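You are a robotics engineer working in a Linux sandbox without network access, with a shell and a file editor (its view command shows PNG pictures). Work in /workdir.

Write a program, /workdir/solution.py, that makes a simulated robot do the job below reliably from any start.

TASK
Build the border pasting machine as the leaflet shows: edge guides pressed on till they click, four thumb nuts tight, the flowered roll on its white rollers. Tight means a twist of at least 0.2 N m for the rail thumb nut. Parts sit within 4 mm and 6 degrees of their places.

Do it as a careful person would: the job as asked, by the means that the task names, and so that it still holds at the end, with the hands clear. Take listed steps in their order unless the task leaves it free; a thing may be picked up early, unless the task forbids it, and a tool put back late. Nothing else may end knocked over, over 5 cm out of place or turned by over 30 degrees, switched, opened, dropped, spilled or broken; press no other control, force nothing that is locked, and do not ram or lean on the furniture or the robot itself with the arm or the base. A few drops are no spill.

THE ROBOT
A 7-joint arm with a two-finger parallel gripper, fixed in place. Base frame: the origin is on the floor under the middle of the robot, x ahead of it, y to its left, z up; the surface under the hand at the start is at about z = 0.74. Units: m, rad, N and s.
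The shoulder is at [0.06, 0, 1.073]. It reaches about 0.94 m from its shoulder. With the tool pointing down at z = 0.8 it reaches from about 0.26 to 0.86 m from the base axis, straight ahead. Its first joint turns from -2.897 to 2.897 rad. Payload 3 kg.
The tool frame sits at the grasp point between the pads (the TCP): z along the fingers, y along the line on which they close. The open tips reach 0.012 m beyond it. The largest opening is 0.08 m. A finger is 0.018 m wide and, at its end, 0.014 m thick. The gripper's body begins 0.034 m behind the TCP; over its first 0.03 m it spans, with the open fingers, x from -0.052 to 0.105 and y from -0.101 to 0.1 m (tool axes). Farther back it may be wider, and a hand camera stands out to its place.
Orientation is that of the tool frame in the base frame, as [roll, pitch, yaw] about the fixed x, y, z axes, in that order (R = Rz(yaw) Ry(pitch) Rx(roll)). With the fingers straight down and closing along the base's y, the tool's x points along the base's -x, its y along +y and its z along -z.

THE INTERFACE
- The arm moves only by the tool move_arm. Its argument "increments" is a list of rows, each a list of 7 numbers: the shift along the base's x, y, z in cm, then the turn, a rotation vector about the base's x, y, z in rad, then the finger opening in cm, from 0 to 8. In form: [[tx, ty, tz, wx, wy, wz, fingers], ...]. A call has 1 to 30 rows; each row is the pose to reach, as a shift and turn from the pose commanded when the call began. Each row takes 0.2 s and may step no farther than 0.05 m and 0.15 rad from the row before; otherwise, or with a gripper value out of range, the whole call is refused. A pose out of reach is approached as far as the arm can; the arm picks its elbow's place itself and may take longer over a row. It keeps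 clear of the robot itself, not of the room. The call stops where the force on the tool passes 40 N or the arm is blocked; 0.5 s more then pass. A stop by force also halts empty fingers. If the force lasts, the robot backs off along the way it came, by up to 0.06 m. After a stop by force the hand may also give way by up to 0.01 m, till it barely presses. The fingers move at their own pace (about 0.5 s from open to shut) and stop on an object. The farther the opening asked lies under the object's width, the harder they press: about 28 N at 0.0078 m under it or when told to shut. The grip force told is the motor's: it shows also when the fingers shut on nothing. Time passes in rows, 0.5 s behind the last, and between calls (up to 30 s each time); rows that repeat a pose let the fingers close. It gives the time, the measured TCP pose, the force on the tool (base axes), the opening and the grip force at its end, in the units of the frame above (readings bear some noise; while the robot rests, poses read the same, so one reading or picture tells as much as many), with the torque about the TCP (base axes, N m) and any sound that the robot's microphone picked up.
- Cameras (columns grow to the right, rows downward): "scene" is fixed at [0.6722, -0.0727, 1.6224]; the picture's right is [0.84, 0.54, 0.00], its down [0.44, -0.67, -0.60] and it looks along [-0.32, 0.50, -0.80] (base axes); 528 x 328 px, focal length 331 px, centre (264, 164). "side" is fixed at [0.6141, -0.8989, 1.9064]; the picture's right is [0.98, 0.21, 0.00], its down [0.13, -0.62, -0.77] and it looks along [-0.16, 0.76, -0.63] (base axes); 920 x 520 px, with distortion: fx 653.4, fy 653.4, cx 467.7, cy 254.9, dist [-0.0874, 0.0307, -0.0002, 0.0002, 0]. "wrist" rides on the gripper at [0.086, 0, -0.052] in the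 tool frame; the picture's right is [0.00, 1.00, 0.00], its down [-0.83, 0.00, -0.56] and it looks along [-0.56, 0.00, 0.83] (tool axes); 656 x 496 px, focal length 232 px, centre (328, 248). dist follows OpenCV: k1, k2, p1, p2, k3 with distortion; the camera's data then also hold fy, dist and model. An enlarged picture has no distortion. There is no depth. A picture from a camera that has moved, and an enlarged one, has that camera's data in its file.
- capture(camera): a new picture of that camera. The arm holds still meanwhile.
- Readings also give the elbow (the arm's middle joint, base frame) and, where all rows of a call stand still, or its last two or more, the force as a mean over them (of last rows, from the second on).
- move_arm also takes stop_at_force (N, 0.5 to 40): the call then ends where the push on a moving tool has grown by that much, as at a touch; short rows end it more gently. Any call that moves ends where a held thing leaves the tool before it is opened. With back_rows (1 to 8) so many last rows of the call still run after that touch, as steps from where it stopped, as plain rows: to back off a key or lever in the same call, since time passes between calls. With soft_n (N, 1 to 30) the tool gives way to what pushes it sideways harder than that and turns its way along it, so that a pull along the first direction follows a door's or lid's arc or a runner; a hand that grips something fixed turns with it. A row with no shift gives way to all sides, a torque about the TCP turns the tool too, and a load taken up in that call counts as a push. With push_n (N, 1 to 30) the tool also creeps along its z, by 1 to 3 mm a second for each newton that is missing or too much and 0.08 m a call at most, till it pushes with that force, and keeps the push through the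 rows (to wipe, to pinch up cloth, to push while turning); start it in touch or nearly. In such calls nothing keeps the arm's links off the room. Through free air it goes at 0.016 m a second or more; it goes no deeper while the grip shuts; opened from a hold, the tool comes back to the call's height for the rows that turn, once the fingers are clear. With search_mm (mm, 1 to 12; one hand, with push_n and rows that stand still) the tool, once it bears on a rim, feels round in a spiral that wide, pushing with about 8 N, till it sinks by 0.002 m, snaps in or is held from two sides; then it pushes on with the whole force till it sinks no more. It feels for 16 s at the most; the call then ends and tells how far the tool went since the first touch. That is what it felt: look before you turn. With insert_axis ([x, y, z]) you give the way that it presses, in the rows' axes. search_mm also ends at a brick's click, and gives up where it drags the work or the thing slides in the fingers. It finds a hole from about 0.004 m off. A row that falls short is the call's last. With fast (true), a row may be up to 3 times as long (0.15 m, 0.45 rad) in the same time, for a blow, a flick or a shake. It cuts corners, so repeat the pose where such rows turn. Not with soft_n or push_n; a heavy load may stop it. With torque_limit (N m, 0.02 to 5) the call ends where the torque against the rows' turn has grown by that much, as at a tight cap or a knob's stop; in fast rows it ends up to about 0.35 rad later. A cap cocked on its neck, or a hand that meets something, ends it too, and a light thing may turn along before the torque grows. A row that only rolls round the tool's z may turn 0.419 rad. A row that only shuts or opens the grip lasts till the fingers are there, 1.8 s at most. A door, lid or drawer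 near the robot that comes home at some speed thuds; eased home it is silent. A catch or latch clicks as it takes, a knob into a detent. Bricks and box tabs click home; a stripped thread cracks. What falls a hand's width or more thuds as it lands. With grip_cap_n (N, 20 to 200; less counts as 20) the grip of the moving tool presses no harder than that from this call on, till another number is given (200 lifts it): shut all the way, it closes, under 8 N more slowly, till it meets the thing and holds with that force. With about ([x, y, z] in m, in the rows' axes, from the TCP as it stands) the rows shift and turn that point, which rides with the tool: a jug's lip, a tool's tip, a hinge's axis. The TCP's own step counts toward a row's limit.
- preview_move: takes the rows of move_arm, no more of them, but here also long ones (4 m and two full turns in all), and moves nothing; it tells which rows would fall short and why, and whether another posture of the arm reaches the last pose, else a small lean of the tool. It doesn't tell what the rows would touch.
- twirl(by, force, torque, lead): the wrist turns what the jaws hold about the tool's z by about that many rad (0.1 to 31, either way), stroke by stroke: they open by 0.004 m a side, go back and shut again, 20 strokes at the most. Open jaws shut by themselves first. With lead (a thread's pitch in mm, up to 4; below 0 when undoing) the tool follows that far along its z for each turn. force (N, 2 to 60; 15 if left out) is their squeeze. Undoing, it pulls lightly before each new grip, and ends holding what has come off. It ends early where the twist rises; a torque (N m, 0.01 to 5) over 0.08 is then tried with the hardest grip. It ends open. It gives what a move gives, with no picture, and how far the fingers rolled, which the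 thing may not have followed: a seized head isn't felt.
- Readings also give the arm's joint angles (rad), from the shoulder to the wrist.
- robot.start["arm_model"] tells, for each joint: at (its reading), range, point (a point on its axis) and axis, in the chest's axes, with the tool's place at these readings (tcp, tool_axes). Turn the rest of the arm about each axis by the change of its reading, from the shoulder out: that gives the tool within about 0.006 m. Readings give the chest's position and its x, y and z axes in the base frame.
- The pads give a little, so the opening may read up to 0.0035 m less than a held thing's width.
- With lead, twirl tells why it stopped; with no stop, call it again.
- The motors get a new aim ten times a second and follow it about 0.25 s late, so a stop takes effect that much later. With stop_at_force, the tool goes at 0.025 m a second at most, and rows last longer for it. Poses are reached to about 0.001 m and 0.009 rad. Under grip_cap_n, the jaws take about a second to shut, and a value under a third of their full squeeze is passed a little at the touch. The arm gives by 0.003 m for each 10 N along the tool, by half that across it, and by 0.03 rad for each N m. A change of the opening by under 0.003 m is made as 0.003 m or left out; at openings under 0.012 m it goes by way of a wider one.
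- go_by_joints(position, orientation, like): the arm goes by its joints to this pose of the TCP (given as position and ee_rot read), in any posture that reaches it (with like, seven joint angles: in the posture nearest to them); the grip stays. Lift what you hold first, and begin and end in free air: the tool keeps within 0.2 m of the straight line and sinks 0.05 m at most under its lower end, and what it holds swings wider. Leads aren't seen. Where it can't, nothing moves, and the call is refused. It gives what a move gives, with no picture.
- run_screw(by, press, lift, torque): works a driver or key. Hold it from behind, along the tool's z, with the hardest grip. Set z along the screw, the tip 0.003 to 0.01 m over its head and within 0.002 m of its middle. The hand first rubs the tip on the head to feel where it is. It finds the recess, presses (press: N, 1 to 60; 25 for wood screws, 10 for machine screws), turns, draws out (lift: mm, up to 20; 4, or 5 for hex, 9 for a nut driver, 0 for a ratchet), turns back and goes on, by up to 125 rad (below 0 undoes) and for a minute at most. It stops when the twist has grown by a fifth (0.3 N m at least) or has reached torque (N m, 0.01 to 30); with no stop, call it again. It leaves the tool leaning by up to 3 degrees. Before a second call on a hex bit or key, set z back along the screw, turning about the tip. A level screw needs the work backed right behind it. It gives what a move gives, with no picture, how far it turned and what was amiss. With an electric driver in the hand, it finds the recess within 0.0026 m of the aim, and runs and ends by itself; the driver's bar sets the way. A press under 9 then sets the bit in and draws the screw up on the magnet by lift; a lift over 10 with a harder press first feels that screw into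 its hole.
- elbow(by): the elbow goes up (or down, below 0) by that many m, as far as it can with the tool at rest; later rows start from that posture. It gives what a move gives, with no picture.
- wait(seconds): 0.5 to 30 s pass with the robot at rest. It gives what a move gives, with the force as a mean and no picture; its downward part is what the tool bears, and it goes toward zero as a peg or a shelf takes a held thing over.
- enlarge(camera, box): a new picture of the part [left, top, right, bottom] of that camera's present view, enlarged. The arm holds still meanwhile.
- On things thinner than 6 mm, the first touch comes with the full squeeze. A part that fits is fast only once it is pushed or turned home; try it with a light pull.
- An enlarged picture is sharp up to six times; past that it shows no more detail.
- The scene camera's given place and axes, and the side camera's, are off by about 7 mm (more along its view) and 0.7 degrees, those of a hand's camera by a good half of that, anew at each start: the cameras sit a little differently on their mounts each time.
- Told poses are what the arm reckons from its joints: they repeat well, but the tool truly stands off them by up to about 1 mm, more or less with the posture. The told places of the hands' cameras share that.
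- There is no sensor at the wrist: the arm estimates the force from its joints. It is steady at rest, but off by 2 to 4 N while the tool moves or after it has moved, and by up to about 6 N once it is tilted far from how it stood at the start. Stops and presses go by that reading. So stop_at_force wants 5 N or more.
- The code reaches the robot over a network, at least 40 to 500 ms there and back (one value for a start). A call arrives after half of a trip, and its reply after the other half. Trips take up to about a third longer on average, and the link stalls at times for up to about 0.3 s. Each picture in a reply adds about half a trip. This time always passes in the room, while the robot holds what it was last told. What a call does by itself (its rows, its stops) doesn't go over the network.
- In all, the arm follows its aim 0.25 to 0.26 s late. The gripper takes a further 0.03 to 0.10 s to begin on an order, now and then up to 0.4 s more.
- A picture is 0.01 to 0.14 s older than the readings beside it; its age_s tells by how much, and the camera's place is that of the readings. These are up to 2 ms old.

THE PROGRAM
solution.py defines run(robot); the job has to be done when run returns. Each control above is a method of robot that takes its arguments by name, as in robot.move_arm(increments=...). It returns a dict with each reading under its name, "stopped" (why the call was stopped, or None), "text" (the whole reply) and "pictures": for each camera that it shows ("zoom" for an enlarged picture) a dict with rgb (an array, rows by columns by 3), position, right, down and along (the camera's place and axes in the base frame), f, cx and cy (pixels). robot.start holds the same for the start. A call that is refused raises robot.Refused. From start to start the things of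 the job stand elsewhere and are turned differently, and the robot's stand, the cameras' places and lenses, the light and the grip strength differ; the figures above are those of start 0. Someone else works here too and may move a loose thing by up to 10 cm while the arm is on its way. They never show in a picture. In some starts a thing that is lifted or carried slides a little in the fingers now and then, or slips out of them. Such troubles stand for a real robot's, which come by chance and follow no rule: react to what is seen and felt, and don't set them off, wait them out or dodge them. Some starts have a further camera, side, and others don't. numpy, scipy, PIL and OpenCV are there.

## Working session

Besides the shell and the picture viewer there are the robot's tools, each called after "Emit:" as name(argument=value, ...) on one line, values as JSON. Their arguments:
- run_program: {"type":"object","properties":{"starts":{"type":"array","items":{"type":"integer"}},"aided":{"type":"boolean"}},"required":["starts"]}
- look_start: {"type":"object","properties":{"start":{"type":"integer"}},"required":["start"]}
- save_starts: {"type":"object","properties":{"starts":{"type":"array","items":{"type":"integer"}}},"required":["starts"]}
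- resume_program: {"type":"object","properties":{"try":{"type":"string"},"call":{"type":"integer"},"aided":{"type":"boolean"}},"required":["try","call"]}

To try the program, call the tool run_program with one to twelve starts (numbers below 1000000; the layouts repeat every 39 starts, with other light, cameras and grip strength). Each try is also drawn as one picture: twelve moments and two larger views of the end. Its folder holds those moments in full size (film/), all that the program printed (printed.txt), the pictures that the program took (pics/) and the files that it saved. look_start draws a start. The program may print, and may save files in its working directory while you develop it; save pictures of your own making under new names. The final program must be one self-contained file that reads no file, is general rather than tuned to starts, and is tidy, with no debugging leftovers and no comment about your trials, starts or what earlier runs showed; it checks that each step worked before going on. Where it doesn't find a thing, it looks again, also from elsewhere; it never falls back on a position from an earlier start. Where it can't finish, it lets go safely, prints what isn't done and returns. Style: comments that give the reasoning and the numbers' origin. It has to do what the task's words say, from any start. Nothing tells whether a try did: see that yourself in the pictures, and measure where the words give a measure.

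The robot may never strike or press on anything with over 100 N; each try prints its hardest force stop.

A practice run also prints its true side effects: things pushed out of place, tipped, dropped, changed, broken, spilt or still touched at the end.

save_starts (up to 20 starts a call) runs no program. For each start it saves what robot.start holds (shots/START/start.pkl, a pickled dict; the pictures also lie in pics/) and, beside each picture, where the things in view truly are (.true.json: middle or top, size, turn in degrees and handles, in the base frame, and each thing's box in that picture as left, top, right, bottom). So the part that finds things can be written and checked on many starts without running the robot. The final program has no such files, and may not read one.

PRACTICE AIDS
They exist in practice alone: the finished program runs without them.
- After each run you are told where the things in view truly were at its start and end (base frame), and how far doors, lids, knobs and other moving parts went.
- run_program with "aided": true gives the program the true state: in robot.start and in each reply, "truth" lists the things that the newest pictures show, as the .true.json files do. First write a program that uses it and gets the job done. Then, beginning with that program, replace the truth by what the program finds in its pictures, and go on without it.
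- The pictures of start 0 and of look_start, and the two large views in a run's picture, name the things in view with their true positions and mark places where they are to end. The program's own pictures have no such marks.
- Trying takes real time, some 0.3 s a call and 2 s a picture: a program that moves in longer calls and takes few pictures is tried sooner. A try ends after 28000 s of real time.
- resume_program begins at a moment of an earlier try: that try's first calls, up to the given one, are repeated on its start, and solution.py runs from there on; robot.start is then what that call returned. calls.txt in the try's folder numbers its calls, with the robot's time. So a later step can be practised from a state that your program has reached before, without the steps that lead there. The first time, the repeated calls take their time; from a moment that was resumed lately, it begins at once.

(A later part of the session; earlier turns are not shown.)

```bash
cd /workdir; sed -n 620,1130p solution.py
```

```text
        """(score, pose) of the places that match, the best first. The area that the thing rests
        on is a level rectangle with these half sides round a pose."""
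        reach = np.linalg.norm(self.points[:, :2], axis=1).max()
        rim = int(reach / self.cell) + 2
        grid = level_grid(area, np.array(half) + rim * self.cell, self.cell)
        layers = {z: mosaic(views, self.colour, grid, area[2, 3] + z) for z in np.unique(self.points[:, 2])}
        best, best_yaw = np.full(grid.shape[:2], -1.0), np.zeros(grid.shape[:2])
        turns = int(self.period / min(0.4, 2.5 * self.cell / reach)) + 1
        for yaw in np.arange(turns) * self.period / turns:
            cells = (self.points @ spin(Z * yaw).T / self.cell).round().astype(int) + rim
            score = 0
            for z, layer in layers.items():
                kernel, level = np.zeros((2 * rim + 1,) * 2, np.float32), self.points[:, 2] == z
                np.add.at(kernel, (cells[level, 1], cells[level, 0]), self.weights[level])
                score = score + cv2.filter2D(layer, -1, kernel)
            best_yaw[score > best] = yaw + heading(area[:3, 0])
            best = np.maximum(best, score)
        inner = np.s_[rim:-rim, rim:-rim]
        best, best_yaw, grid = best[inner], best_yaw[inner], grid[inner]
        peaks = np.argwhere((best > least) & (best == ndimage.maximum_filter(best, 9)))
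        found = [(best[i, j], flat(*grid[i, j], area[2, 3], best_yaw[i, j])) for i, j in peaks]
        return sorted(found, key=lambda sighting: -sighting[0])


def level_grid(area, half, cell):
    steps = np.dstack(np.meshgrid(*(np.arange(-side, side + cell, cell) for side in half)))
    return area[:2, 3] + steps @ spin(Z * heading(area[:3, 0]))[:2, :2].T


def mosaic(views, colour, grid, z):
    """A colour's likeness on a level grid: the mean of the views that show each point, in which
    near and steep ones count most."""
    points = np.dstack([grid, np.full(grid.shape[:2], z)])
    total, weights = np.zeros(grid.shape[:2]), 1e-4
    for view in views:
        pixels = view.project(points)
        weight = view.sample(view.uncovered(), pixels) * (400 / np.linalg.norm(points - view.eye, axis=2)) ** 3
        total, weights = total + weight * view.sample(view.likeness(colour), pixels), weights + weight
    return (total / weights).astype(np.float32)


FRAME_PATTERN = Pattern(
    'green', np.vstack([patch((-120, 120), (-70, 70), 10, 20), *(patch((-122, 122), (y, y), 68) for y in (-70, 70))]),
    np.vstack([border(145, 97, 0), border(145, 97, 68)]), cell=5.0)
LEAFLET_PATTERN = Pattern(
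    'white', np.vstack([patch((-200, 200), (y, y), z) for y, z in [(-88, 12), (-38, 80), (13, 150)]]),
    np.vstack([patch((-200, 200), (-112, -112), 0),
               *([(x, y, z)] * 15 for x in (-225, 225) for y, z in [(-88, 12), (-38, 80), (13, 150)])]),
    period=2 * np.pi, cell=6.0)


# ---------------------------------------------------------------- kinds of parts

TIP = 12.0                          # the fingers' reach beyond the TCP
DOWN = np.diag([1.0, -1.0, -1.0])   # the tool pointing down, its camera toward +x
ON_SIDE = spin(Y * np.pi / 2)       # lays a part's z along x
ON_BACK = spin(X * np.pi / 2)       # lays a part's z along y


def turns_about(axis, degrees):
    return [pose(spin(axis * angle * DEG)) for angle in degrees]


def combined(first, second):
    return [a @ b for a in first for b in second]


def level(z, rot=None):
    return pose(rot, z * Z)


END_FOR_END = turns_about(Z, (0, 180))
EITHER_WAY_UP = combined(END_FOR_END, turns_about(X, (0, 180)))
ROLLING = combined(END_FOR_END, turns_about(X, range(-30, 31, 5)))
SPINNING = turns_about(Z, range(0, 360, 10))
ANY_AXIS = [pose(spin(Z * 2.4 * k) @ spin(Y * np.arccos(1 - k / 20))) for k in range(41)]  # 32 deg apart


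class Grip:
    """The tool's pose in a part's axes, the width between the pads, and how second-rate it is.
    `comings` are the poses from which the closing fingers bring the part into this grip."""

    def __init__(self, tool, width, cost):
        self.tool, self.width, self.cost, self.comings = tool, width, cost, tool[None]
        self.imprint, self.troubles = None, 0  # these are kept for the grip that the hand has

    @property
    def given_up(self):
        """After two troubles a part is set down, to be looked at and taken anew."""
        return self.troubles >= 2

    def or_turned(self, axis, degrees, about, cost=0):
        """The fingers square a part that lies askew by these angles about a point."""
        self.cost += cost
        self.comings = pose(None, about) @ np.array(turns_about(axis, degrees)) @ pose(None, -about) @ self.tool
        return self


def pinches(places, width, depths, leans=(0, 8, -8, 16, -16, 25, -25), about=np.eye(4)):
    """Grips from above that close along y, then turned by `about`; the first place and depth are
    the best. A depth is how far the tips reach past the place, a lean lowers the camera's side."""
    grips = []
    for (i, place), (j, depth), lean in itertools.product(enumerate(places), enumerate(depths), leans):
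        rot = spin(Y * lean * DEG) @ DOWN
        grips.append(Grip(about @ pose(rot, place + (depth - TIP) * rot[:, 2]), width,
                          0.7 * i + j + abs(lean - leans[0]) / 10))
    return grips


class Halt:
    """A way to set a part down halfway. It is let go in one of the (cost, pose) stances over a
    place and falls into its `rest`. The places are in the frame's axes; with none, any spot will do."""

    def __init__(self, rest, stances, places=(), rolls=False):
        self.rest, self.stances, self.places, self.rolls = rest, stances, places, rolls


def on_the_flat(shape, rot=np.eye(3), leans=(0,), rolls=False):
    """Set down on a level spot, leaning by angles from which it rights itself."""
    corners = np.vstack([corners for corners, _ in shape.solids])
    stances = [(lean / 4, level(-(corners @ tilted[2]).min(), tilted))
               for lean in leans for tilted in [spin(Y * lean * DEG) @ rot]]
    return Halt(stances[0][1], stances, rolls=rolls)


def in_a_wide_slot():
    """The hand can't turn a flat wiper right up: its body would be in the bench. But a wide slot
    takes the wiper's edge at a slant, 5 deep, and stands it up when it is let go."""
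    stances = [(lean / 4, pose(tilted, (0, 1.5, WALL_TOP - 5) + 13 * tilted[:, 2]))
               for lean in (20, 25, 30, 35, 40) for tilted in [spin(X * lean * DEG)]]
    places = [flat(x, 0, 0, yaw * DEG) for x, width, bottom in SLOTS if width > 5 and bottom > 40 for yaw in (90, -90)]
    return Halt(level(WALL_TOP - 10), stances, places)


class Kind:
    """`sights` pairs the patterns by which a part is found with its poses over a pattern's place.
    `twins` are the turns that leave it as it was, and `axis` is the one about which it is round.
    It is built in with one of its `grips`; `turning_grips` bring it to its `halts`, of which the
    first is the nearest to its seat. `guesses` are the turns to try when it is looked at closely.
    Where its neighbours keep the fingers up, it may be let go in its slots, `drops` over its seat."""

    def __init__(self, name, count, shape, colour, sights, twins, grips, axis=None,
                 turning_grips=(), halts=None, guesses=(np.eye(4),), drops=(0,)):
        self.name, self.count, self.shape, self.colour, self.sights = name, count, shape, colour, sights
        self.twins, self.axis, self.guesses = np.array(twins), axis, guesses
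        self.grips, self.turning_grips, self.halts = grips, list(turning_grips), halts or [on_the_flat(shape)]
        self.seatings = [(0.4 * drop, level(drop)) for drop in drops]
        self.skin = shape.skin(4.0)
        self.half = np.abs(self.skin).max(0)

    def righted(self, where):
        """A small part that is within the pictures' error of standing upright does so."""
        if self.axis is Z and angle_between(where[:3, 2], Z) < 8 * DEG:
            return pose(swing(where[:3, 2], Z) @ where[:3, :3], where[:3, 3])
        return where

    def squared(self, where):
        """The pose of a round part, spun so that its y is level."""
        if self.axis is None:
            return where
        where = self.righted(where)
        axis = where[:3, :3] @ self.axis
        across = np.cross(Z, axis)
        if np.linalg.norm(across) < np.sin(3 * DEG):
            return where
        turn = np.arctan2(np.cross(where[:3, 1], across) @ axis, where[:3, 1] @ across)
        return where @ pose(spin(self.axis * turn))


def oblong(colour, inner, outer, z):
    return Pattern(colour, patch((-inner[0], inner[0]), (-inner[1], inner[1]), z, 3), border(*outer, z))


def rings(radii, z):
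    return np.vstack([radius * Shape.spokes(Z, 24) + z * Z for radius in radii])


def banded(z):
    """The roll's pale middle between its two dark bands; its axis lies at this height."""
    def arcs(xs):
        return [(x, y, z + up) for x in xs for y, up in [(0, 24), (-7, 24), (7, 24), (-14, 20), (14, 20)]]
    return Pattern('white', np.array(arcs(range(-32, 33, 4))),
                   np.vstack([arcs([-39, -38, 38, 39] * 3), border(58, 42, z)]))


def along(*stations):
    return [station * X for station in stations]


def askew(places, width):
    """Grips across a round part's z, at all angles to it."""
    return [grip for lean in range(10, 360, 10) for grip in pinches(places, width, (6, 3.5, 1.5), (lean,))]


def near_the_ends(stations, width, depths):
    """Grips on a long part whose middle can't be got at, or that leans steeply on something."""
    return pinches(along(*(side * x for x in stations for side in (1, -1))), width, depths, (0, 16, -16, 32, -32, 48, -48))


def overturned_nut():
    """Leaning grips on a nut that lies on its head: only the fingertips' lower corners get down to that."""
    return [grip for lean in (20, 25, 30, 35, 40) for side in (-1, 1)
            for grip in pinches([(5 * side, 0, 2)], 25.5, (0, -1, -2, -3), (180 + lean * side,))]


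def by_the_ends(width):
    """Grips along a round part's z, also with the fingers' edges alone."""
    return pinches(along(0, 4, -4, 8, -8), width, (5, 2.5, 0.5, -1.5), (0,), pose(ON_BACK))


PASTE = Kind('paste roller', 1, roller_shape(21.9, 56, 63), 'red',
             [(oblong('red', (52, 17), (68, 31), 36), [level(36), level(26)])],
             ROLLING, pinches(along(0, 15, -15), 43.8, (12, 9, 6)), X, near_the_ends((25, 42), 43.8, (9, 6)))
PRESS = Kind('press roller', 1, roller_shape(10, 63), 'black',
             [(oblong('black', (59, 6), (70, 17), 22), [level(24), level(14)])],
             ROLLING, pinches(along(0, 15, -15), 20, (8, 6, 4.5)), X, near_the_ends((32, 52), 20, (7, 4.5)),
             drops=(0, 2, 4, 6))
IDLER = Kind('white roller', 2, roller_shape(8, 63), 'white',
             [(oblong('white', (59, 4), (82, 15), 21), [level(22), level(12)])],
             ROLLING, pinches(along(0, 15, -15), 16, (8, 6, 4.5)), X, near_the_ends((32, 52), 16, (7, 4.5)),
             drops=(0, 2, 4, 6))
ROLL = Kind('flowered roll', 1, roll_shape(), 'white',
            [(banded(33), [level(33)]), (banded(25), [level(25)]),
             (Pattern('white', rings((13, 17, 21), 94), rings((45,), 94), period=0), [level(49, ON_SIDE)])],  # on its end
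            combined(END_FOR_END, turns_about(X, range(0, 360, 5))), pinches(along(0, 10, -10), 50, (12, 9, 6)), X,
            near_the_ends((22, 32), 50, (9, 6)))
RAIL = Kind('rail', 2, rail_shape(), 'white',
            [(oblong('white', (124, 4), (136, 14), 23), [level(20), level(10)])],
            EITHER_WAY_UP, pinches(along(28, 36, 45), 16, (3, 2), (0, 8, -8, 16)),
            turning_grips=near_the_ends((70, 100), 16, (3,)) + pinches(along(0, 20), 8, (-3, -4.5), (0, 8, -8), pose(ON_BACK)),
            halts=[on_the_flat(rail_shape(), spin(Z * np.pi / 2), (0, 56, 60, 62))],  # it stays on its edge from 63.5 degrees
            guesses=turns_about(X, (0, 90)))
TROUGH = Kind('trough', 1, trough_shape(), 'white',
              [(oblong('white', (56, 44), (75, 63), 24), [level(20), level(14)])],
              END_FOR_END, pinches([(x, y, 12.5) for x in (10, 22, 0, 34) for y in (49.5, -49.5)], 3, (13, 10)),
              turning_grips=pinches([(x, 61.5, 12.5) for x in (0, 25, -25)], 3, (13, 10), about=flat(0, 0, 0, np.pi / 2)))
WIPER = Kind('wiper', 1, wiper_shape(), 'yellow',
             [(oblong('yellow', (74, 1), (92, 14), 25), [level(24), level(15)]),
              (oblong('yellow', (74, 10), (88, 20), 11), [level(9, ON_BACK)])],
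             EITHER_WAY_UP, [grip.or_turned(X, degrees, 9 * Z, cost)  # twisted far, it jams in its cradle
                             for degrees, cost in [((0, 10, -10), 0), ((20, -20, 30, -30), 12)]
                             for grip in pinches([13 * Z + x * X for x in (0, 15, -15, 30, -30, 42, -42, 50, -50)],
                                                 3.8, (12, 9, 6.5))],
             turning_grips=pinches(along(0, 15, -15, 30, -30, 45, -45, 58, -58), 26, (5, 3.5, 2, 0.5),
                                   (0, 4, -4, 10, -10), pose(ON_BACK)),
             halts=[in_a_wide_slot(), on_the_flat(wiper_shape(), ON_BACK)],
             guesses=turns_about(X, range(0, 180, 30)), drops=(0, 2, 4, 6))
GUIDE = Kind('edge guide', 2, guide_shape(), 'blue',
             [(oblong('blue', (10, 4), (21, 15), 13), [level(13, ON_SIDE)])],
             SPINNING, pinches([14 * Z], 15, (16, 13), (0,)), Z, askew([4 * Z, 0 * Z, 10 * Z, -10 * Z], 15) + by_the_ends(28),
             [on_the_flat(guide_shape(), leans=(0, 5, 10, 15)),  # it topples at 28 degrees
              on_the_flat(guide_shape(), ON_SIDE, rolls=True)], ANY_AXIS)
NUT = Kind('thumb nut', 4, nut_shape(), 'brass',
           [(Pattern('brass', rings((6, 8, 10), 16), rings((19, 22), 16), period=0), [level(13)])],
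           SPINNING, pinches([2 * Z], 25.5, (7, 5), (0,)), Z, askew([2 * Z], 25.5) + by_the_ends(14) + overturned_nut(),
           [on_the_flat(nut_shape(), leans=(0, 5, 10, 15, 20)),  # it stays aslant from 38 degrees
            on_the_flat(nut_shape(), ON_SIDE, (0, 5, 10), rolls=True)], ANY_AXIS)
KINDS = [TROUGH, RAIL, IDLER, PASTE, PRESS, ROLL, WIPER, GUIDE, NUT]  # look-alikes: the larger first

# Where parts lie on their boards, which tells how the boards lie: kind, x, y and heading.
HOMES = [(ROLLER_BOARD, [(kind, x, -56, np.pi / 2)
                         for kind, (x, _) in zip((PASTE, PRESS, IDLER, IDLER), CRADLES)]),
         (RAIL_BOARD, [(RAIL, 0, -66.6, 0), (RAIL, 0, -23.4, 0)])]

# The leaflet's steps: each part's pose in the frame's axes. Rollers lie in their slots on axles of
# radius 4; the roll, of radius 25, lies on the white rollers, of radius 8 and 42 apart.
ACROSS = np.pi / 2
STEPS = [(TROUGH, flat(52, 0, FLOOR + 12.5, ACROSS)),
         (PASTE, flat(SLOTS[3][0], 0, SLOTS[3][2] + 4, ACROSS)),
         (WIPER, flat(SLOTS[4][0], 0, SLOTS[4][2] + 13, ACROSS)),
         (PRESS, flat(SLOTS[2][0], 0, SLOTS[2][2] + 4, ACROSS)),
         *((IDLER, flat(x, 0, bottom + 4, ACROSS)) for x, _, bottom in (SLOTS[1], SLOTS[0])),
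         *((GUIDE, flat(BAR_X, y, BAR_TOP + 14, 0)) for y in (-PEG_Y, PEG_Y)),
         *((RAIL, flat(0, y, WALL_TOP + 4, 0)) for y in (-STUD_Y, STUD_Y)),
         *((NUT, flat(x, y, WALL_TOP + 8 + 7, 0)) for x in (-STUD_X, STUD_X) for y in (-STUD_Y, STUD_Y)),
         (ROLL, flat(-67, 0, SLOTS[0][2] + 4 + np.sqrt(33 ** 2 - 21 ** 2), ACROSS))]


# ---------------------------------------------------------------- the hand and the arm
# The hand's outline was measured in pictures of it; it agrees with the sizes that are given.


def fingers_shape(opening):
    shape = Shape()
    levels = [(9, 14.5, TIP), (9, 14.5, -6), (10.5, 25.5, -24), (10.5, 25.5, -34)]  # x, thickness, z
    for side, part in itertools.product((-1, 1), (levels[:2], levels[1:])):
        shape.solid([(x * k, side * (opening / 2 + y), z)
                     for x, thickness, z in part for k in (-1, 1) for y in (0, thickness)])
    return shape


def slab(outline, half):
    return [(x, y, -behind) for x, behind in outline for y in (-half, half)]


PALM = Shape().solid(slab([(-17, 34), (17, 34), (28, 95), (28, 110), (-28, 110), (-28, 95)], 101))
FITTINGS = (Shape().solid(slab([(96, 50), (110, 70), (90, 83), (76, 63)], 12))   # camera
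            .solid(slab([(28, 90), (80, 68), (84, 78), (32, 100)], 8))           # its stalk
            .block((-52, -20), (-18, 18), (-82, -45))                            # plug
            .turned([(48, -260), (48, -110)]))                                   # wrist
BODY_SKIN = np.vstack([PALM.skin(7.0), FITTINGS.skin(7.0)])
FINGER_SKIN = fingers_shape(20.0).skin(3.0)


@functools.cache
def hand_skin(opening):
    """Points on the hand, and the room that each must keep: the fingertips are placed to about a
    millimetre, while the body, which is known less well, swings with each error of angle."""
    fingers = FINGER_SKIN + np.outer(np.sign(FINGER_SKIN[:, 1]) * (opening - 20) / 2, Y)
    return (np.vstack([fingers, BODY_SKIN]),
            np.r_[np.where(fingers[:, 2] > -10, 1.0, 1.5), np.full(len(BODY_SKIN), 4.0)])


def tilt_and_yaw(tool):
    """The tool's lean from straight down (a rotation vector) and its camera side's heading."""
    lean = swing(-Z, tool[:3, 2])
    return Rotation.from_matrix(lean).as_rotvec(), heading(lean.T @ tool[:3, 0])


def leaning(tilt, yaw, at):
    return pose(spin(tilt) @ spin(Z * yaw) @ DOWN, at)


class Arm:
    """The robot's last readings, its reach and its moves."""

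    def __init__(self, robot):
        self.robot, self.heard = robot, []
        self.note(robot.start)
        self.aim, self.opening = self.tool, 80.0  # what was commanded last; rows count from it
        model = robot.start['arm_model']
        chest = pose(np.array(robot.start['chest axes']).T, np.array(robot.start['chest position']) * 1000)
        self.points = apply(chest, np.array(model['point']) * 1000)
        self.axes = unit(np.array(model['axis']) @ chest[:3, :3].T)
        self.zero, self.zero_tool = self.joints, self.tool
        self.limits = np.array(model['range']).T
        # Short of a stretched elbow and a straight or flipped wrist, where the arm can't be steered.
        self.limits[0, 3], self.limits[:, 4], self.limits[0, 5] = 0.55, (-1.47, 1.47), 0.1
        self.crosses = np.cross(np.eye(3), self.axes[:, None])

    def note(self, reply):
        self.tool = pose(Rotation.from_euler('xyz', reply['ee_rot']).as_matrix(),
                         np.array(reply['position']) * 1000)
        self.width = reply['gripper_width'] * 1000
        self.force, self.twist = np.array(reply['contact_force']), reply['moment'][2]
        self.joints = np.array(reply['joint angles'])
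        self.stopped, self.text = reply['stopped'], reply['text']
        self.heard += [line for line in self.text.splitlines() if line.startswith('heard')]
        return reply

    def azimuth(self, point):
        return heading(point - self.points[0])

    def chain(self, joints):
        """The joints' points and axes, and the tool's pose."""
        turns = (joints - self.zero)[:, None, None]
        turns = np.eye(3) + np.sin(turns) * self.crosses + (1 - np.cos(turns)) * self.crosses @ self.crosses
        moved, points, axes = np.eye(4), [], []
        for point, axis, turn in zip(self.points, self.axes, turns):
            points.append(apply(moved, point))
            axes.append(moved[:3, :3] @ axis)
            moved = moved @ pose(turn, point - turn @ point)
        return np.array(points), np.array(axes), moved @ self.zero_tool

    def posture(self, tool):
        """Joint angles for a pose with the elbow straight up, or None where it is out of reach."""
        azimuth = self.azimuth(tool[:3, 3] - 200 * tool[:3, 2])
        joints = np.array([azimuth, 0.4, 0, 1.7, 0, 1.0, wrap(azimuth - tilt_and_yaw(tool)[1] + np.pi)])
        scale, used = np.r_[1, 1, 1, 300, 300, 300], [0, 1, 3, 4, 5, 6]
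        for _ in range(20):
            points, axes, reached = self.chain(joints)
            miss = difference(tool, reached) * scale
            if np.linalg.norm(miss) < 0.5:
                low, high = self.limits
                joints[6] = wrap(joints[6] - (low[6] + high[6]) / 2) + (low[6] + high[6]) / 2
                return joints if np.all((joints > low) & (joints < high)) else None
            slope = (np.c_[np.cross(axes, reached[:3, 3] - points), axes] * scale)[used]
            step = np.linalg.solve(slope @ slope.T + 100 * np.eye(6), slope @ miss)
            joints[used] += step / max(1, np.abs(step).max() / 0.5)
        return None

    def forearm(self, joints):
        """Middles of balls of 85 mm radius that hold the forearm and the wrist."""
        points = self.chain(joints)[0]
        return points[3] + np.outer(np.linspace(0.2, 1, 5), points[4] - points[3])

    def sweep(self, start, end, roll, stride):
        """Poses from one to another, turning the way round that the last joint allows; it has to
        roll by about so much."""
        (tilt_a, yaw_a), (tilt_b, yaw_b) = tilt_and_yaw(start), tilt_and_yaw(end)
        turn = wrap(self.azimuth(end[:3, 3]) - self.azimuth(start[:3, 3])) - roll
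        turn += wrap(yaw_b - yaw_a - turn)
        shift = end[:3, 3] - start[:3, 3]
        count = int(max(np.linalg.norm(shift) / stride, np.linalg.norm([*(tilt_b - tilt_a), turn]) / 0.1)) + 1
        return [leaning(tilt_a + k * (tilt_b - tilt_a), yaw_a + k * turn, start[:3, 3] + k * shift)
                for k in np.linspace(0, 1, count + 1)]

    def follow(self, way, stride=30.0, turn=0.11, **options):
        """Go through poses, by `stride` and `turn` a row at most. Tells whether the arm got through."""
        rows = []
        for a, b in zip([self.aim, *way], way):
            step = difference(b, a)
            count = int(max(np.linalg.norm(step[:3]) / stride, np.linalg.norm(step[3:]) / turn)) + 1
            rows += [nudged(a, step * (k + 1) / count) for k in range(count)]
        while rows:
            # A turn is given from the call's start, so a call keeps well under a half turn.
            now = list(itertools.takewhile(lambda row: np.linalg.norm(difference(row, self.aim)[3:]) < 2.3, rows[:30]))
            if not self.send(now, **options):
                return False
            rows = rows[len(now):]
        return True

    def send(self, rows, **options):
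        steps = [difference(row, self.aim) for row in rows]
        self.note(self.robot.move_arm(increments=[
            [float(v) for v in (*step[:3] / 10, *step[3:], self.opening / 10)] for step in steps], **options))
        giving = 0.5 * np.linalg.norm(self.force)  # a push holds the arm back by so many mm
        through = not self.stopped and np.linalg.norm(difference(rows[-1], self.tool)[:3]) < 10 + giving
        self.aim = rows[-1] if through and 'push_n' not in options else self.tool
        return through

    def right_elbow(self, may_rise):
        """Many turns of the wrist let the elbow sink to one side. And as the upper arm passes the
        upright, the first and third joints can swing round against each other, up to their stops.
        They are turned back high over everything, since the tool strays and sinks by 50 meanwhile."""
        if abs(self.joints[2]) > 1:
            self.note(self.robot.elbow(by=0.3))
        if abs(self.joints[2]) > 1.5 and may_rise:
            azimuth = self.azimuth(self.tool[:3, 3])
            high = leaning(0 * Z, azimuth + np.pi, self.points[0] + 520 * toward(azimuth) + 20 * Z)
            self.follow([shifted(self.aim, (high - self.aim)[2, 3] * Z)])
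            self.follow([pose(self.aim[:3, :3], high[:3, 3])])
            with contextlib.suppress(self.robot.Refused):  # then it works on as it stands
                self.note(self.robot.go_by_joints(
                    position=(high[:3, 3] / 1000).tolist(), like=self.posture(high).tolist(),
                    orientation=Rotation.from_matrix(high[:3, :3]).as_euler('xyz').tolist()))
                self.aim = high

    def rest(self):
        """Let the free arm come to rest. Its joints stick, so that it stands off the commanded
        pose by up to 0.7 mm either way; only a larger gap shows that the aim is off."""
        self.note(self.robot.wait(seconds=0.5))
        gap, sticking = difference(self.tool, self.aim), np.repeat([0.7, 0.004], 3)
        self.aim = nudged(self.aim, gap - 0.8 * np.clip(gap, -sticking, sticking))

    def set_opening(self, opening):
        self.opening = float(np.clip(opening, 0, 80))
        self.send([self.aim] * 3)


# ---------------------------------------------------------------- the hand's camera

def pads_shape():
    """The edges of the black pads that the camera sees with the fingers wide open."""
    shape = Shape(0.5)
    for k in (-1, 1):
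        shape.line((9.1, 49.55 * k, -4.5), (9.1, 49.55 * k, 8.5), X, 0.01 * k * Y - X)
        shape.line((8.3, 43 * k, 10.15), (8.3, 48.5 * k, 10.15), X, 0.01 * Z - X)
        shape.line((9.1, 43 * k, -5.65), (9.1, 48 * k, -5.65), X, -Z)
        shape.line((-9, 43 * k, -5.5), (-9, 48 * k, -5.5), -Z, Z - 0.01 * X)
    return shape


class Camera:
    """Takes the pictures, and learns how the camera truly sits on the hand and how it tints."""

    def __init__(self, arm):
        self.arm = arm
        self.lens = View(arm.robot.start['pictures']['wrist'])
        self.seat = inv(arm.tool) @ self.lens.told
        self.mount, self.balance = np.eye(4), np.ones(3)

    def picture(self, points):
        """A picture from where the hand is, enlarged as far as it still holds these points."""
        lens = self.lens
        self.arm.rest()
        lens.camera = self.arm.tool @ self.seat @ self.mount
        pixels = np.clip(lens.project(points), 0, lens.size)
        size = lens.size * np.clip((np.ptp(pixels, axis=0) / lens.size).max(), 1 / 6, 1)
        corner = np.clip((pixels.min(0) + pixels.max(0) - size) / 2, 0, lens.size - size)
        reply = self.arm.robot.enlarge(camera='wrist', box=[int(v) for v in (*corner, *(corner + size))])
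        view = View(reply['pictures']['zoom'], self.balance)
        # The place told with a picture drifts against the arm's readings as the hand turns.
        view.told, view.camera = self.arm.tool @ self.seat, lens.camera
        view.screens = [(fingers_shape(self.arm.width), self.arm.tool), (PALM, self.arm.tool)]
        return view

    def viewpoint(self, target, distance, side, slant):
        """The tool's pose that sees a target from a heading, `slant` off the vertical. The target
        lies 22 degrees off the tool's z, in the middle of what the fingers leave free."""
        rot = spin(Z * side) @ spin(Y * (slant - 22 * DEG)) @ DOWN
        eye = target + distance * (np.sin(slant) * toward(side) + np.cos(slant) * Z)
        return pose(rot, eye - rot @ self.seat[:3, 3])

    def learn_tint(self, views, points):
        """Balance the colours on points of which most lie on the bare bench."""
        rgb = np.vstack([view.sample(view.rgb, view.project(points[view.shows(points)])[None])[0]
                         for view in views if view.shows(points).any()]) + 1
        ratios = rgb / rgb[:, 1:2] / (BENCH_RGB / BENCH_RGB[1])
        gain = 1 / np.median(ratios[np.all(np.abs(ratios - 1) < 0.2, axis=1)], axis=0)
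        self.balance = self.balance * gain
        for view in views:
            view.tint(gain)

    def learn_mount(self, views, frame, pads_view, tool):
        """Find the mount with which the pads lie on the tool and views of the frame from all
        sides agree; gives the frame's pose. The frame alone tells it well enough for the pads to
        be found, and these then fix the camera's place against the fingers."""
        def samples(shape, colour, where, view, reach, **beliefs):
            for span in (reach, 3):
                where, quality = fit(shape, colour, where, [view], span, **beliefs)
```

```bash
cd /workdir; sed -n 1130,1590p solution.py
```

```text
                where, quality = fit(shape, colour, where, [view], span, **beliefs)
            edges = Edges(view, shape, colour, where, 1, ())
            return [(view, apply(inv(where), edges.world), edges)] if quality > SEEN else []

        def offsets(found, where, mount):
            for view, points, edges in found:
                view.camera = view.told @ mount
                off = ((view.project(apply(where, points)) - edges.pixels) * edges.across).sum(1)
                yield off / np.median(edges.scale) / np.sqrt(len(off))

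        def misses(guess, pads):
            mount, where = nudged(np.eye(4), guess[:6]), nudged(frame, guess[6:])
            # Each in its expected error: the mount's given one, the arm's own in a view of the
            # frame, that of the pads' edges, and that of a frame standing flat on the bench.
            return np.r_[guess[:6] / np.repeat([4, 0.008], 3), np.hstack([*offsets(sides, where, mount)]) / 0.2,
                         np.hstack([[], *offsets(pads, tool, mount)]) / 0.01,
                         where[2, 3] - BENCH, where[:2, 2] / 0.002]

        def solve(pads):
            guess = least_squares(misses, np.zeros(12), x_scale=np.tile(np.repeat([1, 0.002], 3), 2), args=[pads]).x
            self.mount = nudged(np.eye(4), guess[:6])
            return nudged(frame, guess[6:])

        sides = [found for view in views for found in samples(FRAME, 'green', frame, view, 14)]
        if len(sides) < 3:
            raise Trouble('the frame could not be measured')
        solve([])
        pads_view.camera, pads_view.screens = pads_view.told @ self.mount, []
        return solve(samples(pads_shape(), 'black', tool, pads_view, 4, shift=2, turn=1e-3))


# ---------------------------------------------------------------- the bench and ways over it

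UPRIGHT = {'shift': (30, 30, 0.15), 'turn': (0.001, 0.001, 1)}  # beliefs for what stands flat
NUDGED = {'shift': (3, 3, 0.15), 'turn': (0.001, 0.001, 0.015)}   # and for what is known to stand there
TALLEST = 270.0  # the leaflet's height


def standing(where):
    return flat(*where[:2, 3], BENCH, heading(where[:3, 0]))


def corners_round(middle, half, yaw=0.0):
    return middle + np.array(list(itertools.product(*((-h, h) for h in half)))) @ spin(Z * yaw).T


def gaps(points, things, most=20.0):
    """How far each point is from the nearest of these (shape, pose), up to `most`."""
    found = np.full(len(points), float(most))
    for shape, where in things:
        found = np.minimum(found, shape.distance((points - where[:3, 3]) @ where[:3, :3], most))
    return found


def room(tool, opening, things, most=20.0, every=1):
    """How much more room the hand has at a pose than it must keep."""
    points, margins = (values[::every] for values in hand_skin(round(opening)))
    return (gaps(apply(tool, points), things, most + margins.max()) - margins).min()


def around(point, radius, things):
    return [thing for thing in things if gaps(point[None], [thing], radius)[0] < radius]


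class Part:
    def __init__(self, kind, where, score=0.0):
        self.kind, self.pose, self.score = kind, where, score
        self.held = None  # the grip that the hand has on it
        self.laid_by = None  # in a plan, the tool's pose that has just laid it on its side
        self.seat = None  # its pose in the frame's axes, once it is built in

    def covers(self, point):
        """Whether a point lies in, over or under the part."""
        plumb = apply(inv(self.pose), point + np.outer(np.arange(-30, 31, 3), Z))
        return np.all(np.abs(plumb) < self.kind.half + 3, axis=1).any()


class Bench:
    """What stands where, and how the hand gets about between it."""

    def __init__(self, robot):
        self.arm = Arm(robot)
        self.camera = Camera(self.arm)
        self.frame = self.top = None
        self.furniture = [(BENCH_SLAB, flat(0, 0, TALLEST, 0))]  # till it is known what stands there
        self.heaps, self.boards, self.parts = [], {}, []
        self.load = None  # the part in the hand
        self.daring = 0.0  # by how much the hand may cut into the room that it keeps as a rule

    @property
    def fixtures(self):
        """The heaps' outlines are rough and err on the large side, so daring takes most off them."""
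        return [*self.furniture, *((heap, level(-10 * self.daring)) for heap in self.heaps)]

    def place_of(self, part):
        if part.held:
            return self.arm.tool @ inv(part.held.tool)
        return part.pose if part.seat is None else self.frame @ part.seat

    def things(self, but=None):
        found = [*self.fixtures, *self.boards.items(),
                 *((part.kind.shape, self.place_of(part)) for part in self.parts if part not in (but, self.load))]
        return found if self.frame is None else [*found, (FRAME, self.frame)]

    def ground(self, points):
        """The height of the bench, or of a board on it, under these points."""
        inside = np.c_[points[:, :2], np.full(len(points), BENCH + BOARD_TOP / 2)]
        return BENCH + BOARD_TOP * (gaps(inside, self.boards.items(), 1) < 0)

    def distance_out(self, points):
        return np.linalg.norm((points - self.arm.points[0])[..., :2], axis=-1)

    def reachable(self, tool):
        """Whether a pose may be planned on: each joint keeps 0.07 for the corrections that follow."""
        joints = self.arm.posture(tool)
        return (joints is not None and np.abs(joints - self.arm.limits).min() > 0.07
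                and gaps(self.arm.forearm(joints), self.fixtures, 90).min() > 85)

    def in_sight(self, tool, target, things):
        sight = np.linspace(target, apply(tool, self.camera.seat[:3, 3]), 60)[3:]
        return gaps(sight, things, 5).min() > 1

    def clear(self, tool, things, margin):
        """Whether the hand and its load pass everything by a margin."""
        load = self.load
        if load and gaps(apply(tool @ inv(load.held.tool), load.kind.skin), things, margin).min() < margin:
            return False
        return room(tool, self.arm.width + 2 if load else self.arm.opening, things, margin) >= margin

    def travel(self, goal):
        """Go up, across and down, no higher than it takes to pass everything by 12 mm."""
        arm, things = self.arm, self.things()
        arm.right_elbow(may_rise=self.load is None or self.load.held.troubles)
        start = arm.aim
        for height in min(start[2, 3], goal[2, 3]) + np.array([0, 20, 40, 65, 95, 130, 180, 240, 310]):
            ends = [shifted(end, Z * max(0, height - end[2, 3])) for end in (start, goal)]
            joints = arm.posture(ends[1])
            if joints is None:
                continue
            way = arm.sweep(*ends, joints[6] - arm.joints[6], 25)
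            if all(self.clear(tool, things, 12) for tool in way):
                # A repeated pose keeps the arm, which lags, from cutting a corner.
                if not arm.follow([way[0], *way, way[-1], goal, goal], stride=40 if self.load is None else 26):
                    raise Trouble(f'the arm was held up on its way ({arm.stopped})')
                return
        raise Trouble('no clear way was found')

    def picture(self, points):
        view = self.camera.picture(points)
        if self.load:
            view.screens.append((self.load.kind.shape, self.place_of(self.load)))
        return view

    def view(self, target, distances, half, turns=(0,), slants=(15, 25, 35, 45), but=None):
        """A picture of the box round a target, from the first viewpoint that is free and from which
        nothing `but` one part hides it. Turns and slants are in degrees; the turns count from the
        side that faces the robot."""
        facing = self.arm.azimuth(target) + np.pi
        for distance, turn, slant in itertools.product(distances, turns, slants):
            tool = self.camera.viewpoint(target, distance, facing + turn * DEG, slant * DEG)
            if (self.clear(tool, self.things(), 15) and self.reachable(tool)
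                    and (but is None or self.in_sight(tool, target, self.things(but)))):
                try:
                    self.travel(tool)
                except Trouble as trouble:
                    print(f'No picture: {trouble}')
                    break
                return self.picture(corners_round(target, half, facing))
        return None

    def overview(self, x, y):
        return self.view(np.array([x, y, BENCH]), [430], (230, 290, 0))

    def wide_views(self, middle):
        """Pictures of what lies round a point, from two sides."""
        views = [self.view(middle, [330, 430], (190, 190, 0), turns) for turns in [(-50, -20, 0), (50, 80, 20)]]
        return [view for view in views if view]

    def close_views(self, part, margin=10):
        """Pictures of a part from two sides, the nearer side first. A long part is seen from
        either side of its length, since its edges tell nothing of its height otherwise."""
        where, size = self.place_of(part), np.linalg.norm(part.kind.half)
        middle, length = where[:3, 3], 0
        if size > 30:
            length = wrap(2 * (heading(where[:3, 0]) - self.arm.azimuth(middle))) / 2 / DEG
        sides = sorted(length + np.array([(-40, -75, -110, -140, -10), (40, 75, 110, 140, 10)]),
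                       key=lambda turns: abs(turns[0] * DEG + self.arm.joints[6]))
        distances, half = np.array([140, 190, 270]) + size, (size + margin, size + margin, 0)
        views = [self.view(middle, distances, half, turns, (35, 22, 45, 8), part) for turns in sides]
        return [view for view in views if view]


# ---------------------------------------------------------------- finding the parts

SEEN = 0.58  # a right fit has a quality of 0.7 and more, a wrong one 0.5 and less
WELL_SEEN = 0.72  # short of this, a shadow's edge may have passed for a part's
FRAME_SEEN = 0.45  # the frame's edges are green on green, and parts hide many of them


def nearest(views, point, count):
    showing = [view for view in views if view.shows(point, 10)]
    return sorted(showing, key=lambda view: np.linalg.norm(view.eye - point))[:count]


def best_fit(shape, colour, guesses, views, reach, **options):
    return max((fit(shape, colour, guess, views, reach, **options) for guess in guesses),
               key=lambda found: found[1], default=(None, 0.0))


def centred(views, colour, point, radius):
    """The point at which the rays to the middle of the colour round a point meet."""
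    for _ in range(5):
        normal, push = 0.02 * np.eye(3), 0.02 * point
        for view in views:
            disc = view.project(point) + rings(np.linspace(0.2, 1, 6), 0)[:, :2] * radius * view.f / view.depth(point)
            weights = view.sample(view.likeness(colour), disc[None])[0] * np.linalg.norm(disc - disc.mean(0), axis=1)
            ray = view.ray(np.average(disc, axis=0, weights=weights + 1e-3))
            across = np.eye(3) - np.outer(ray, ray)
            normal, push = normal + across, push + across @ view.eye
        point = np.linalg.solve(normal, push)
    return point


def slanted(kind, views, where):
    """The pose near this one, at any slant, in which most of a long part lies on its colour."""
    core = kind.skin[::len(kind.skin) // 30] * (0.95, 0.6, 0.6)
    for step in (9, 3):  # in degrees and in mm
        turns = where @ np.array(combined(turns_about(Z, np.arange(-5, 6) * step), turns_about(Y, np.arange(-8, 9) * step)))
        shifts = step * np.array(list(itertools.product(range(-2, 3), repeat=3)))
        points = np.array([(apply(turn, core) + shifts[:, None]).reshape(-1, 3) for turn in turns])
        shown = np.prod([view.sample(view.likeness(kind.colour), view.project(points)) for view in views], axis=0)
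        scores = shown.reshape(len(turns), len(shifts), -1).mean(2)
        i, j = np.unravel_index(scores.argmax(), scores.shape)
        where = shifted(turns[i], shifts[j])
    return where


def recognise(kind, where, views, others):
    """The pose of a part that lies about there, from close views, and the fit's quality."""
    guesses = [where @ turn for turn in kind.guesses]
    if kind.half.max() < 20:
        middle = centred(views, kind.colour, where[:3, 3], 1.3 * kind.half.max())
        guesses += [pose(guess[:3, :3], middle) for guess in guesses]
    else:  # far pictures tell a height least well
        guesses += [shifted(guess, up * Z) for guess in guesses for up in (-7, 7)]
    where, _ = best_fit(kind.shape, kind.colour, guesses, views, 6, shift=8, turn=0.5, others=others)
    return fit(kind.shape, kind.colour, where, views, 2, others=others)


def blobs(mask, least):
    """The connected areas of a mask that have at least so many cells."""
    labels, count = ndimage.label(mask)
    return [labels == k for k in range(1, count + 1) if (labels == k).sum() >= least]


def bench_top(views, middle):
    """The rectangle that holds all of the bench's paint: its pose and half sides."""
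    grid = level_grid(middle, (900, 900), 5)
    paint = ndimage.binary_opening(mosaic(views, 'bench', grid, BENCH) > 0.5, iterations=2)
    centre, sides, degrees = cv2.minAreaRect(np.float32(grid[np.any(blobs(paint, 300), axis=0)]))
    return flat(*centre, BENCH, degrees * DEG), np.array(sides) / 2


def heaps(views, area, half):
    """Mounds over pale areas that are larger than any part. The heap of cloth is 115 high, and its
    sides rise by 1.5 in 1."""
    grid = level_grid(area, half, 4)
    pale = ndimage.binary_closing(mosaic(views, 'cloth', grid, BENCH + 10) > 0.4, iterations=2)
    for blob in blobs(ndimage.binary_opening(pale, np.ones((7, 7))), 1500):
        height = np.minimum(1.5 * 4 * ndimage.distance_transform_edt(np.pad(blob, 1))[1:-1, 1:-1], 115)
        rims = [(cv2.approxPolyDP(cv2.convexHull(np.float32(grid[blob & (height >= z)])), 4, True), z)
                for z in (0, 0.9 * height.max())]
        yield Shape().solid([(x, y, BENCH + z) for rim, z in rims for x, y in rim[:, 0]])


def board_guesses(homes, parts):
    return [flat(*part.pose[:2, 3], BENCH, heading(part.pose[:3, 0])) @ turn @ inv(flat(x, y, 0, yaw))
            for kind, x, y, yaw in homes for part in parts if part.kind is kind for turn in END_FOR_END]


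class Survey(Bench):
    """Finds the frame, the parts and what else stands on the bench."""

    def find_frame(self):
        """Its place to a centimetre or two. The scene camera tells where to look first."""
        shoulder, ahead = np.r_[self.arm.points[0, :2], BENCH], self.arm.azimuth(self.arm.tool[:3, 3])
        scene = View(self.arm.robot.start['pictures']['scene'])
        places = [where[:3, 3] for _, where in FRAME_PATTERN.search([scene], pose(None, shoulder), (850, 850), 0.4)]
        for place in places[:2] + [shoulder + 550 * toward(ahead + turn * DEG) for turn in (0, 40, -40, 80, -80)]:
            view = self.overview(*place[:2])
            for _, where in FRAME_PATTERN.search([view], pose(None, place), (250, 250), 0.5) if view else ():
                return where, view
        raise Trouble('the frame was not found')

    def overviews(self, middle, aside=0.0):
        """Overlapping pictures of the bench to both sides of a point."""
        places = [(-110, y, 0) for y in (130, 380)] + [(130, y, 0) for y in (380, 130, -130, -380)]
        places += [(-110, y, 0) for y in (-380, -130)]
        places = apply(flat(*middle, self.arm.azimuth(middle)), np.array(places) + aside)
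        return [view for view in (self.overview(x, y) for x, y, _ in places) if view]

    def stand_frame(self, guess, views):
        """The frame looks much the same from both ends; its slots tell which is which."""
        where = FRAME_PATTERN.search(views, guess, (60, 60), -1)[0][1]
        views = nearest(views, where[:3, 3], 3)
        ends = [fit(FRAME, 'green', where @ turn, views, 14, **UPRIGHT)[0] for turn in END_FOR_END]
        self.frame, _ = best_fit(FRAME, 'green', ends, views, 6, **UPRIGHT)

    def calibrate(self, views):
        """Learn the camera's mount from the frame, seen from four sides, and from the pads."""
        middle = apply(self.frame, (0, 0, 45))
        close = [self.view(middle, [250], (150, 150, 40), [turn], (slant, 30, 45))
                 for turn, slant in [(-90, 42), (0, 5), (90, 42), (180, 15)]]
        close = [view for view in close if view]
        self.overview(*(middle - 200 * toward(self.arm.azimuth(middle)))[:2])  # the bench behind the pads
        pads = self.camera.picture(apply(self.arm.tool, corners_round(np.zeros(3), (12, 58, 14))))
        self.frame = self.camera.learn_mount(close + views[:1], self.frame, pads, self.arm.tool)
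        for view in views + close:
            view.camera = view.told @ self.camera.mount
        return close

    def take_stock(self):
        guess, view = self.find_frame()
        views = [view, *self.overviews(guess[:3, 3])]
        self.camera.learn_tint(views, apply(guess, np.vstack([border(150, 105, 0), border(180, 135, 0)])))
        self.stand_frame(guess, views)
        self.find_leaflet(views)
        views += self.calibrate(views)
        self.find_leaflet(views)
        self.top = bench_top(self.screened(views), self.frame)
        self.list_parts(views)

    def find_leaflet(self, views):
        self.furniture = [(BENCH_SLAB, np.eye(4))]
        for _, where in LEAFLET_PATTERN.search(views, self.frame, (600, 600), 0.35)[:1]:
            self.furniture.append((LEAFLET, fit(LEAFLET, 'white', where, views, 20, **UPRIGHT)[0]))

    def screens(self):
        return [*self.furniture[1:], (FRAME, self.frame)]

    def screened(self, views):
        """The views, told what the leaflet and the frame hide in them."""
        for view in views:
            view.uncovered(self.screens())
        return views

    def look_round(self, aside=0.0):
        """Find the frame and all loose things anew."""
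        views = self.overviews(self.frame[:3, 3], aside)
        self.follow_frame(views)
        self.list_parts(self.screened(views))
        for kind in filter(self.missing, KINDS):
            self.search_frame(kind)

    def follow_frame(self, views):
        """Find the frame where it may have been moved to; it isn't turned end for end by that."""
        places = [where for _, where in FRAME_PATTERN.search(views, self.frame, (140, 140), 0)[:2]]
        guesses = [where @ turn for where in places for turn in END_FOR_END
                   if (where @ turn)[:3, 0] @ self.frame[:3, 0] > 0]
        found = [fit(FRAME, 'green', guess, nearest(views, guess[:3, 3], 3), 14, **UPRIGHT)[0] for guess in guesses]
        where, quality = best_fit(FRAME, 'green', [self.frame, *found], nearest(views, self.frame[:3, 3], 4), 5, **UPRIGHT)
        if quality > FRAME_SEEN:
            self.frame = where

    def missing(self, kind):
        return kind.count - sum(part.kind is kind for part in self.parts)

    def loose(self, kind=None):
        return [part for part in self.parts if part.seat is None and kind in (None, part.kind)]

    def possible(self, kind, where):
        """Whether a part can be there: within the arm's 940 mm, and not in the ground, nor in the
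        leaflet or the cloth, whose margins look like long, pale parts."""
        skin, leaflet, pale = apply(where, kind.skin), self.furniture[1:], kind.colour == 'white'
        return (self.distance_out(where[:3, 3]) < 940 and (skin[:, 2] - self.ground(skin)).min() > -6
                and np.median(gaps(skin, leaflet, 40)) > 25 * pale
                and not (pale and np.median(gaps(skin, [(heap, np.eye(4)) for heap in self.heaps])) < 0))

    def sightings(self, kind, views, area, half, aslant=False):
        """Parts of a kind that the views show where no known part lies, the likeliest first."""
        places = [(score, place, rests) for pattern, rests in kind.sights
                  for score, place in pattern.search(views, area, half, 0.3)]
        found = []
        for score, place, rests in sorted(places, key=lambda sighting: -sighting[0]):
            guesses = [place @ rest for rest in rests]
            middle = guesses[0][:3, 3]
            if (len(found) < kind.count + 3 and self.possible(kind, guesses[0])
                    and not any(part.covers(middle) for part in self.loose() + found)):
                if aslant:
                    guesses += [slanted(kind, views, guesses[0]) @ turn for turn in turns_about(X, (0, 25, -25))]
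                where, quality = best_fit(kind.shape, kind.colour, guesses, nearest(views, middle, 4), 7,
                                          shift=5, turn=0.1, others=self.screens())
                found.append(Part(kind, where, score + quality))
        return sorted(found, key=lambda part: -part.score)

    def fit_board(self, board, guesses, views, **beliefs):
        others = [thing for thing in self.things()[1:] if thing[0] not in self.boards]
        where, quality = best_fit(board, 'tan', guesses, views, 8, others=others, **beliefs)
        if quality > SEEN:
            self.boards[board] = standing(where)

    def list_parts(self, views):
        self.parts, spares = [part for part in self.parts if part.seat is not None], []
        self.heaps = list(heaps(views, *self.top))
        for kind in filter(self.missing, KINDS):
            found, wanted = self.sightings(kind, views, self.top[0], self.top[1] + 10), self.missing(kind)
            self.parts += found[:wanted]
            spares += found[wanted:]
        for board, homes in HOMES:
            last = [self.boards[board]] if board in self.boards else []
            self.fit_board(board, board_guesses(homes, self.loose()) + last, views, **UPRIGHT)
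        for part in sorted(self.loose(), key=lambda part: self.arm.azimuth(part.pose[:3, 3])):
            self.confirm(part)
        self.admit(spares)

    def admit(self, sighted):
        """Take in those of the sighted parts that are still missing and stand a close look."""
        for part in sighted:
            if self.missing(part.kind) and not self.doubles(part, part.pose):
                self.parts.append(part)
                self.confirm(part)

    def doubles(self, part, where):
        """Whether another part of the same kind is known to lie there."""
        return any(other is not part and other.kind is part.kind
                   and np.linalg.norm(self.place_of(other)[:3, 3] - where[:3, 3]) < 9 for other in self.parts)

    def confirm(self, part):
        """Measure a loose part from close by, or strike it off where it isn't there."""
        kind, views = part.kind, self.close_views(part)
        others = around(part.pose[:3, 3], 200, self.things(part)[1:])
        where, quality = recognise(kind, part.pose, views, others) if views else (part.pose, 0)
        if quality > (SEEN if len(views) > 1 else WELL_SEEN) and self.possible(kind, where) and not self.doubles(part, where):
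            part.pose = kind.squared(where)
        else:
            self.parts.remove(part)

    def find_again(self, part):
        """Look for a part where it was, and then round about there."""
        kind, last = part.kind, np.r_[part.pose[:2, 3], BENCH]
        self.confirm(part)
        if self.missing(kind):
            self.admit(self.sightings(kind, self.screened(self.wide_views(last)), pose(None, last), (170, 170)))

    def search_frame(self, kind):
        """Look for a part that has fallen on the frame, at any height and aslant, or close beside it."""
        views, half = self.wide_views(apply(self.frame, BAR_TOP * Z)), (HALF_LENGTH + 60, WALL_OUT + 60)
        sighted = [part for height in np.arange(10, STUD_TOP - 10, 15)
                   for part in self.sightings(kind, views, shifted(self.frame, height * Z), half, aslant=True)]
        self.admit(sorted(sighted, key=lambda part: -part.score)[:5])
        for side in (-1, 1):
            if self.missing(kind):  # the camera has to be beyond a wall to see its foot
                foot = apply(self.frame, (0, side * (WALL_OUT + 15), 0))
                turn = (heading(side * self.frame[:3, 1]) - self.arm.azimuth(foot) - np.pi) / DEG
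                views = [self.view(foot, [260, 340], (190, 190, 0), [turn + aside], (12, 4)) for aside in (-50, 50)]
                self.admit(self.sightings(kind, self.screened([view for view in views if view]), self.frame, half))


# ---------------------------------------------------------------- choosing grips

HOVER = 28.0   # the fingers come and go along their length, from this far
```

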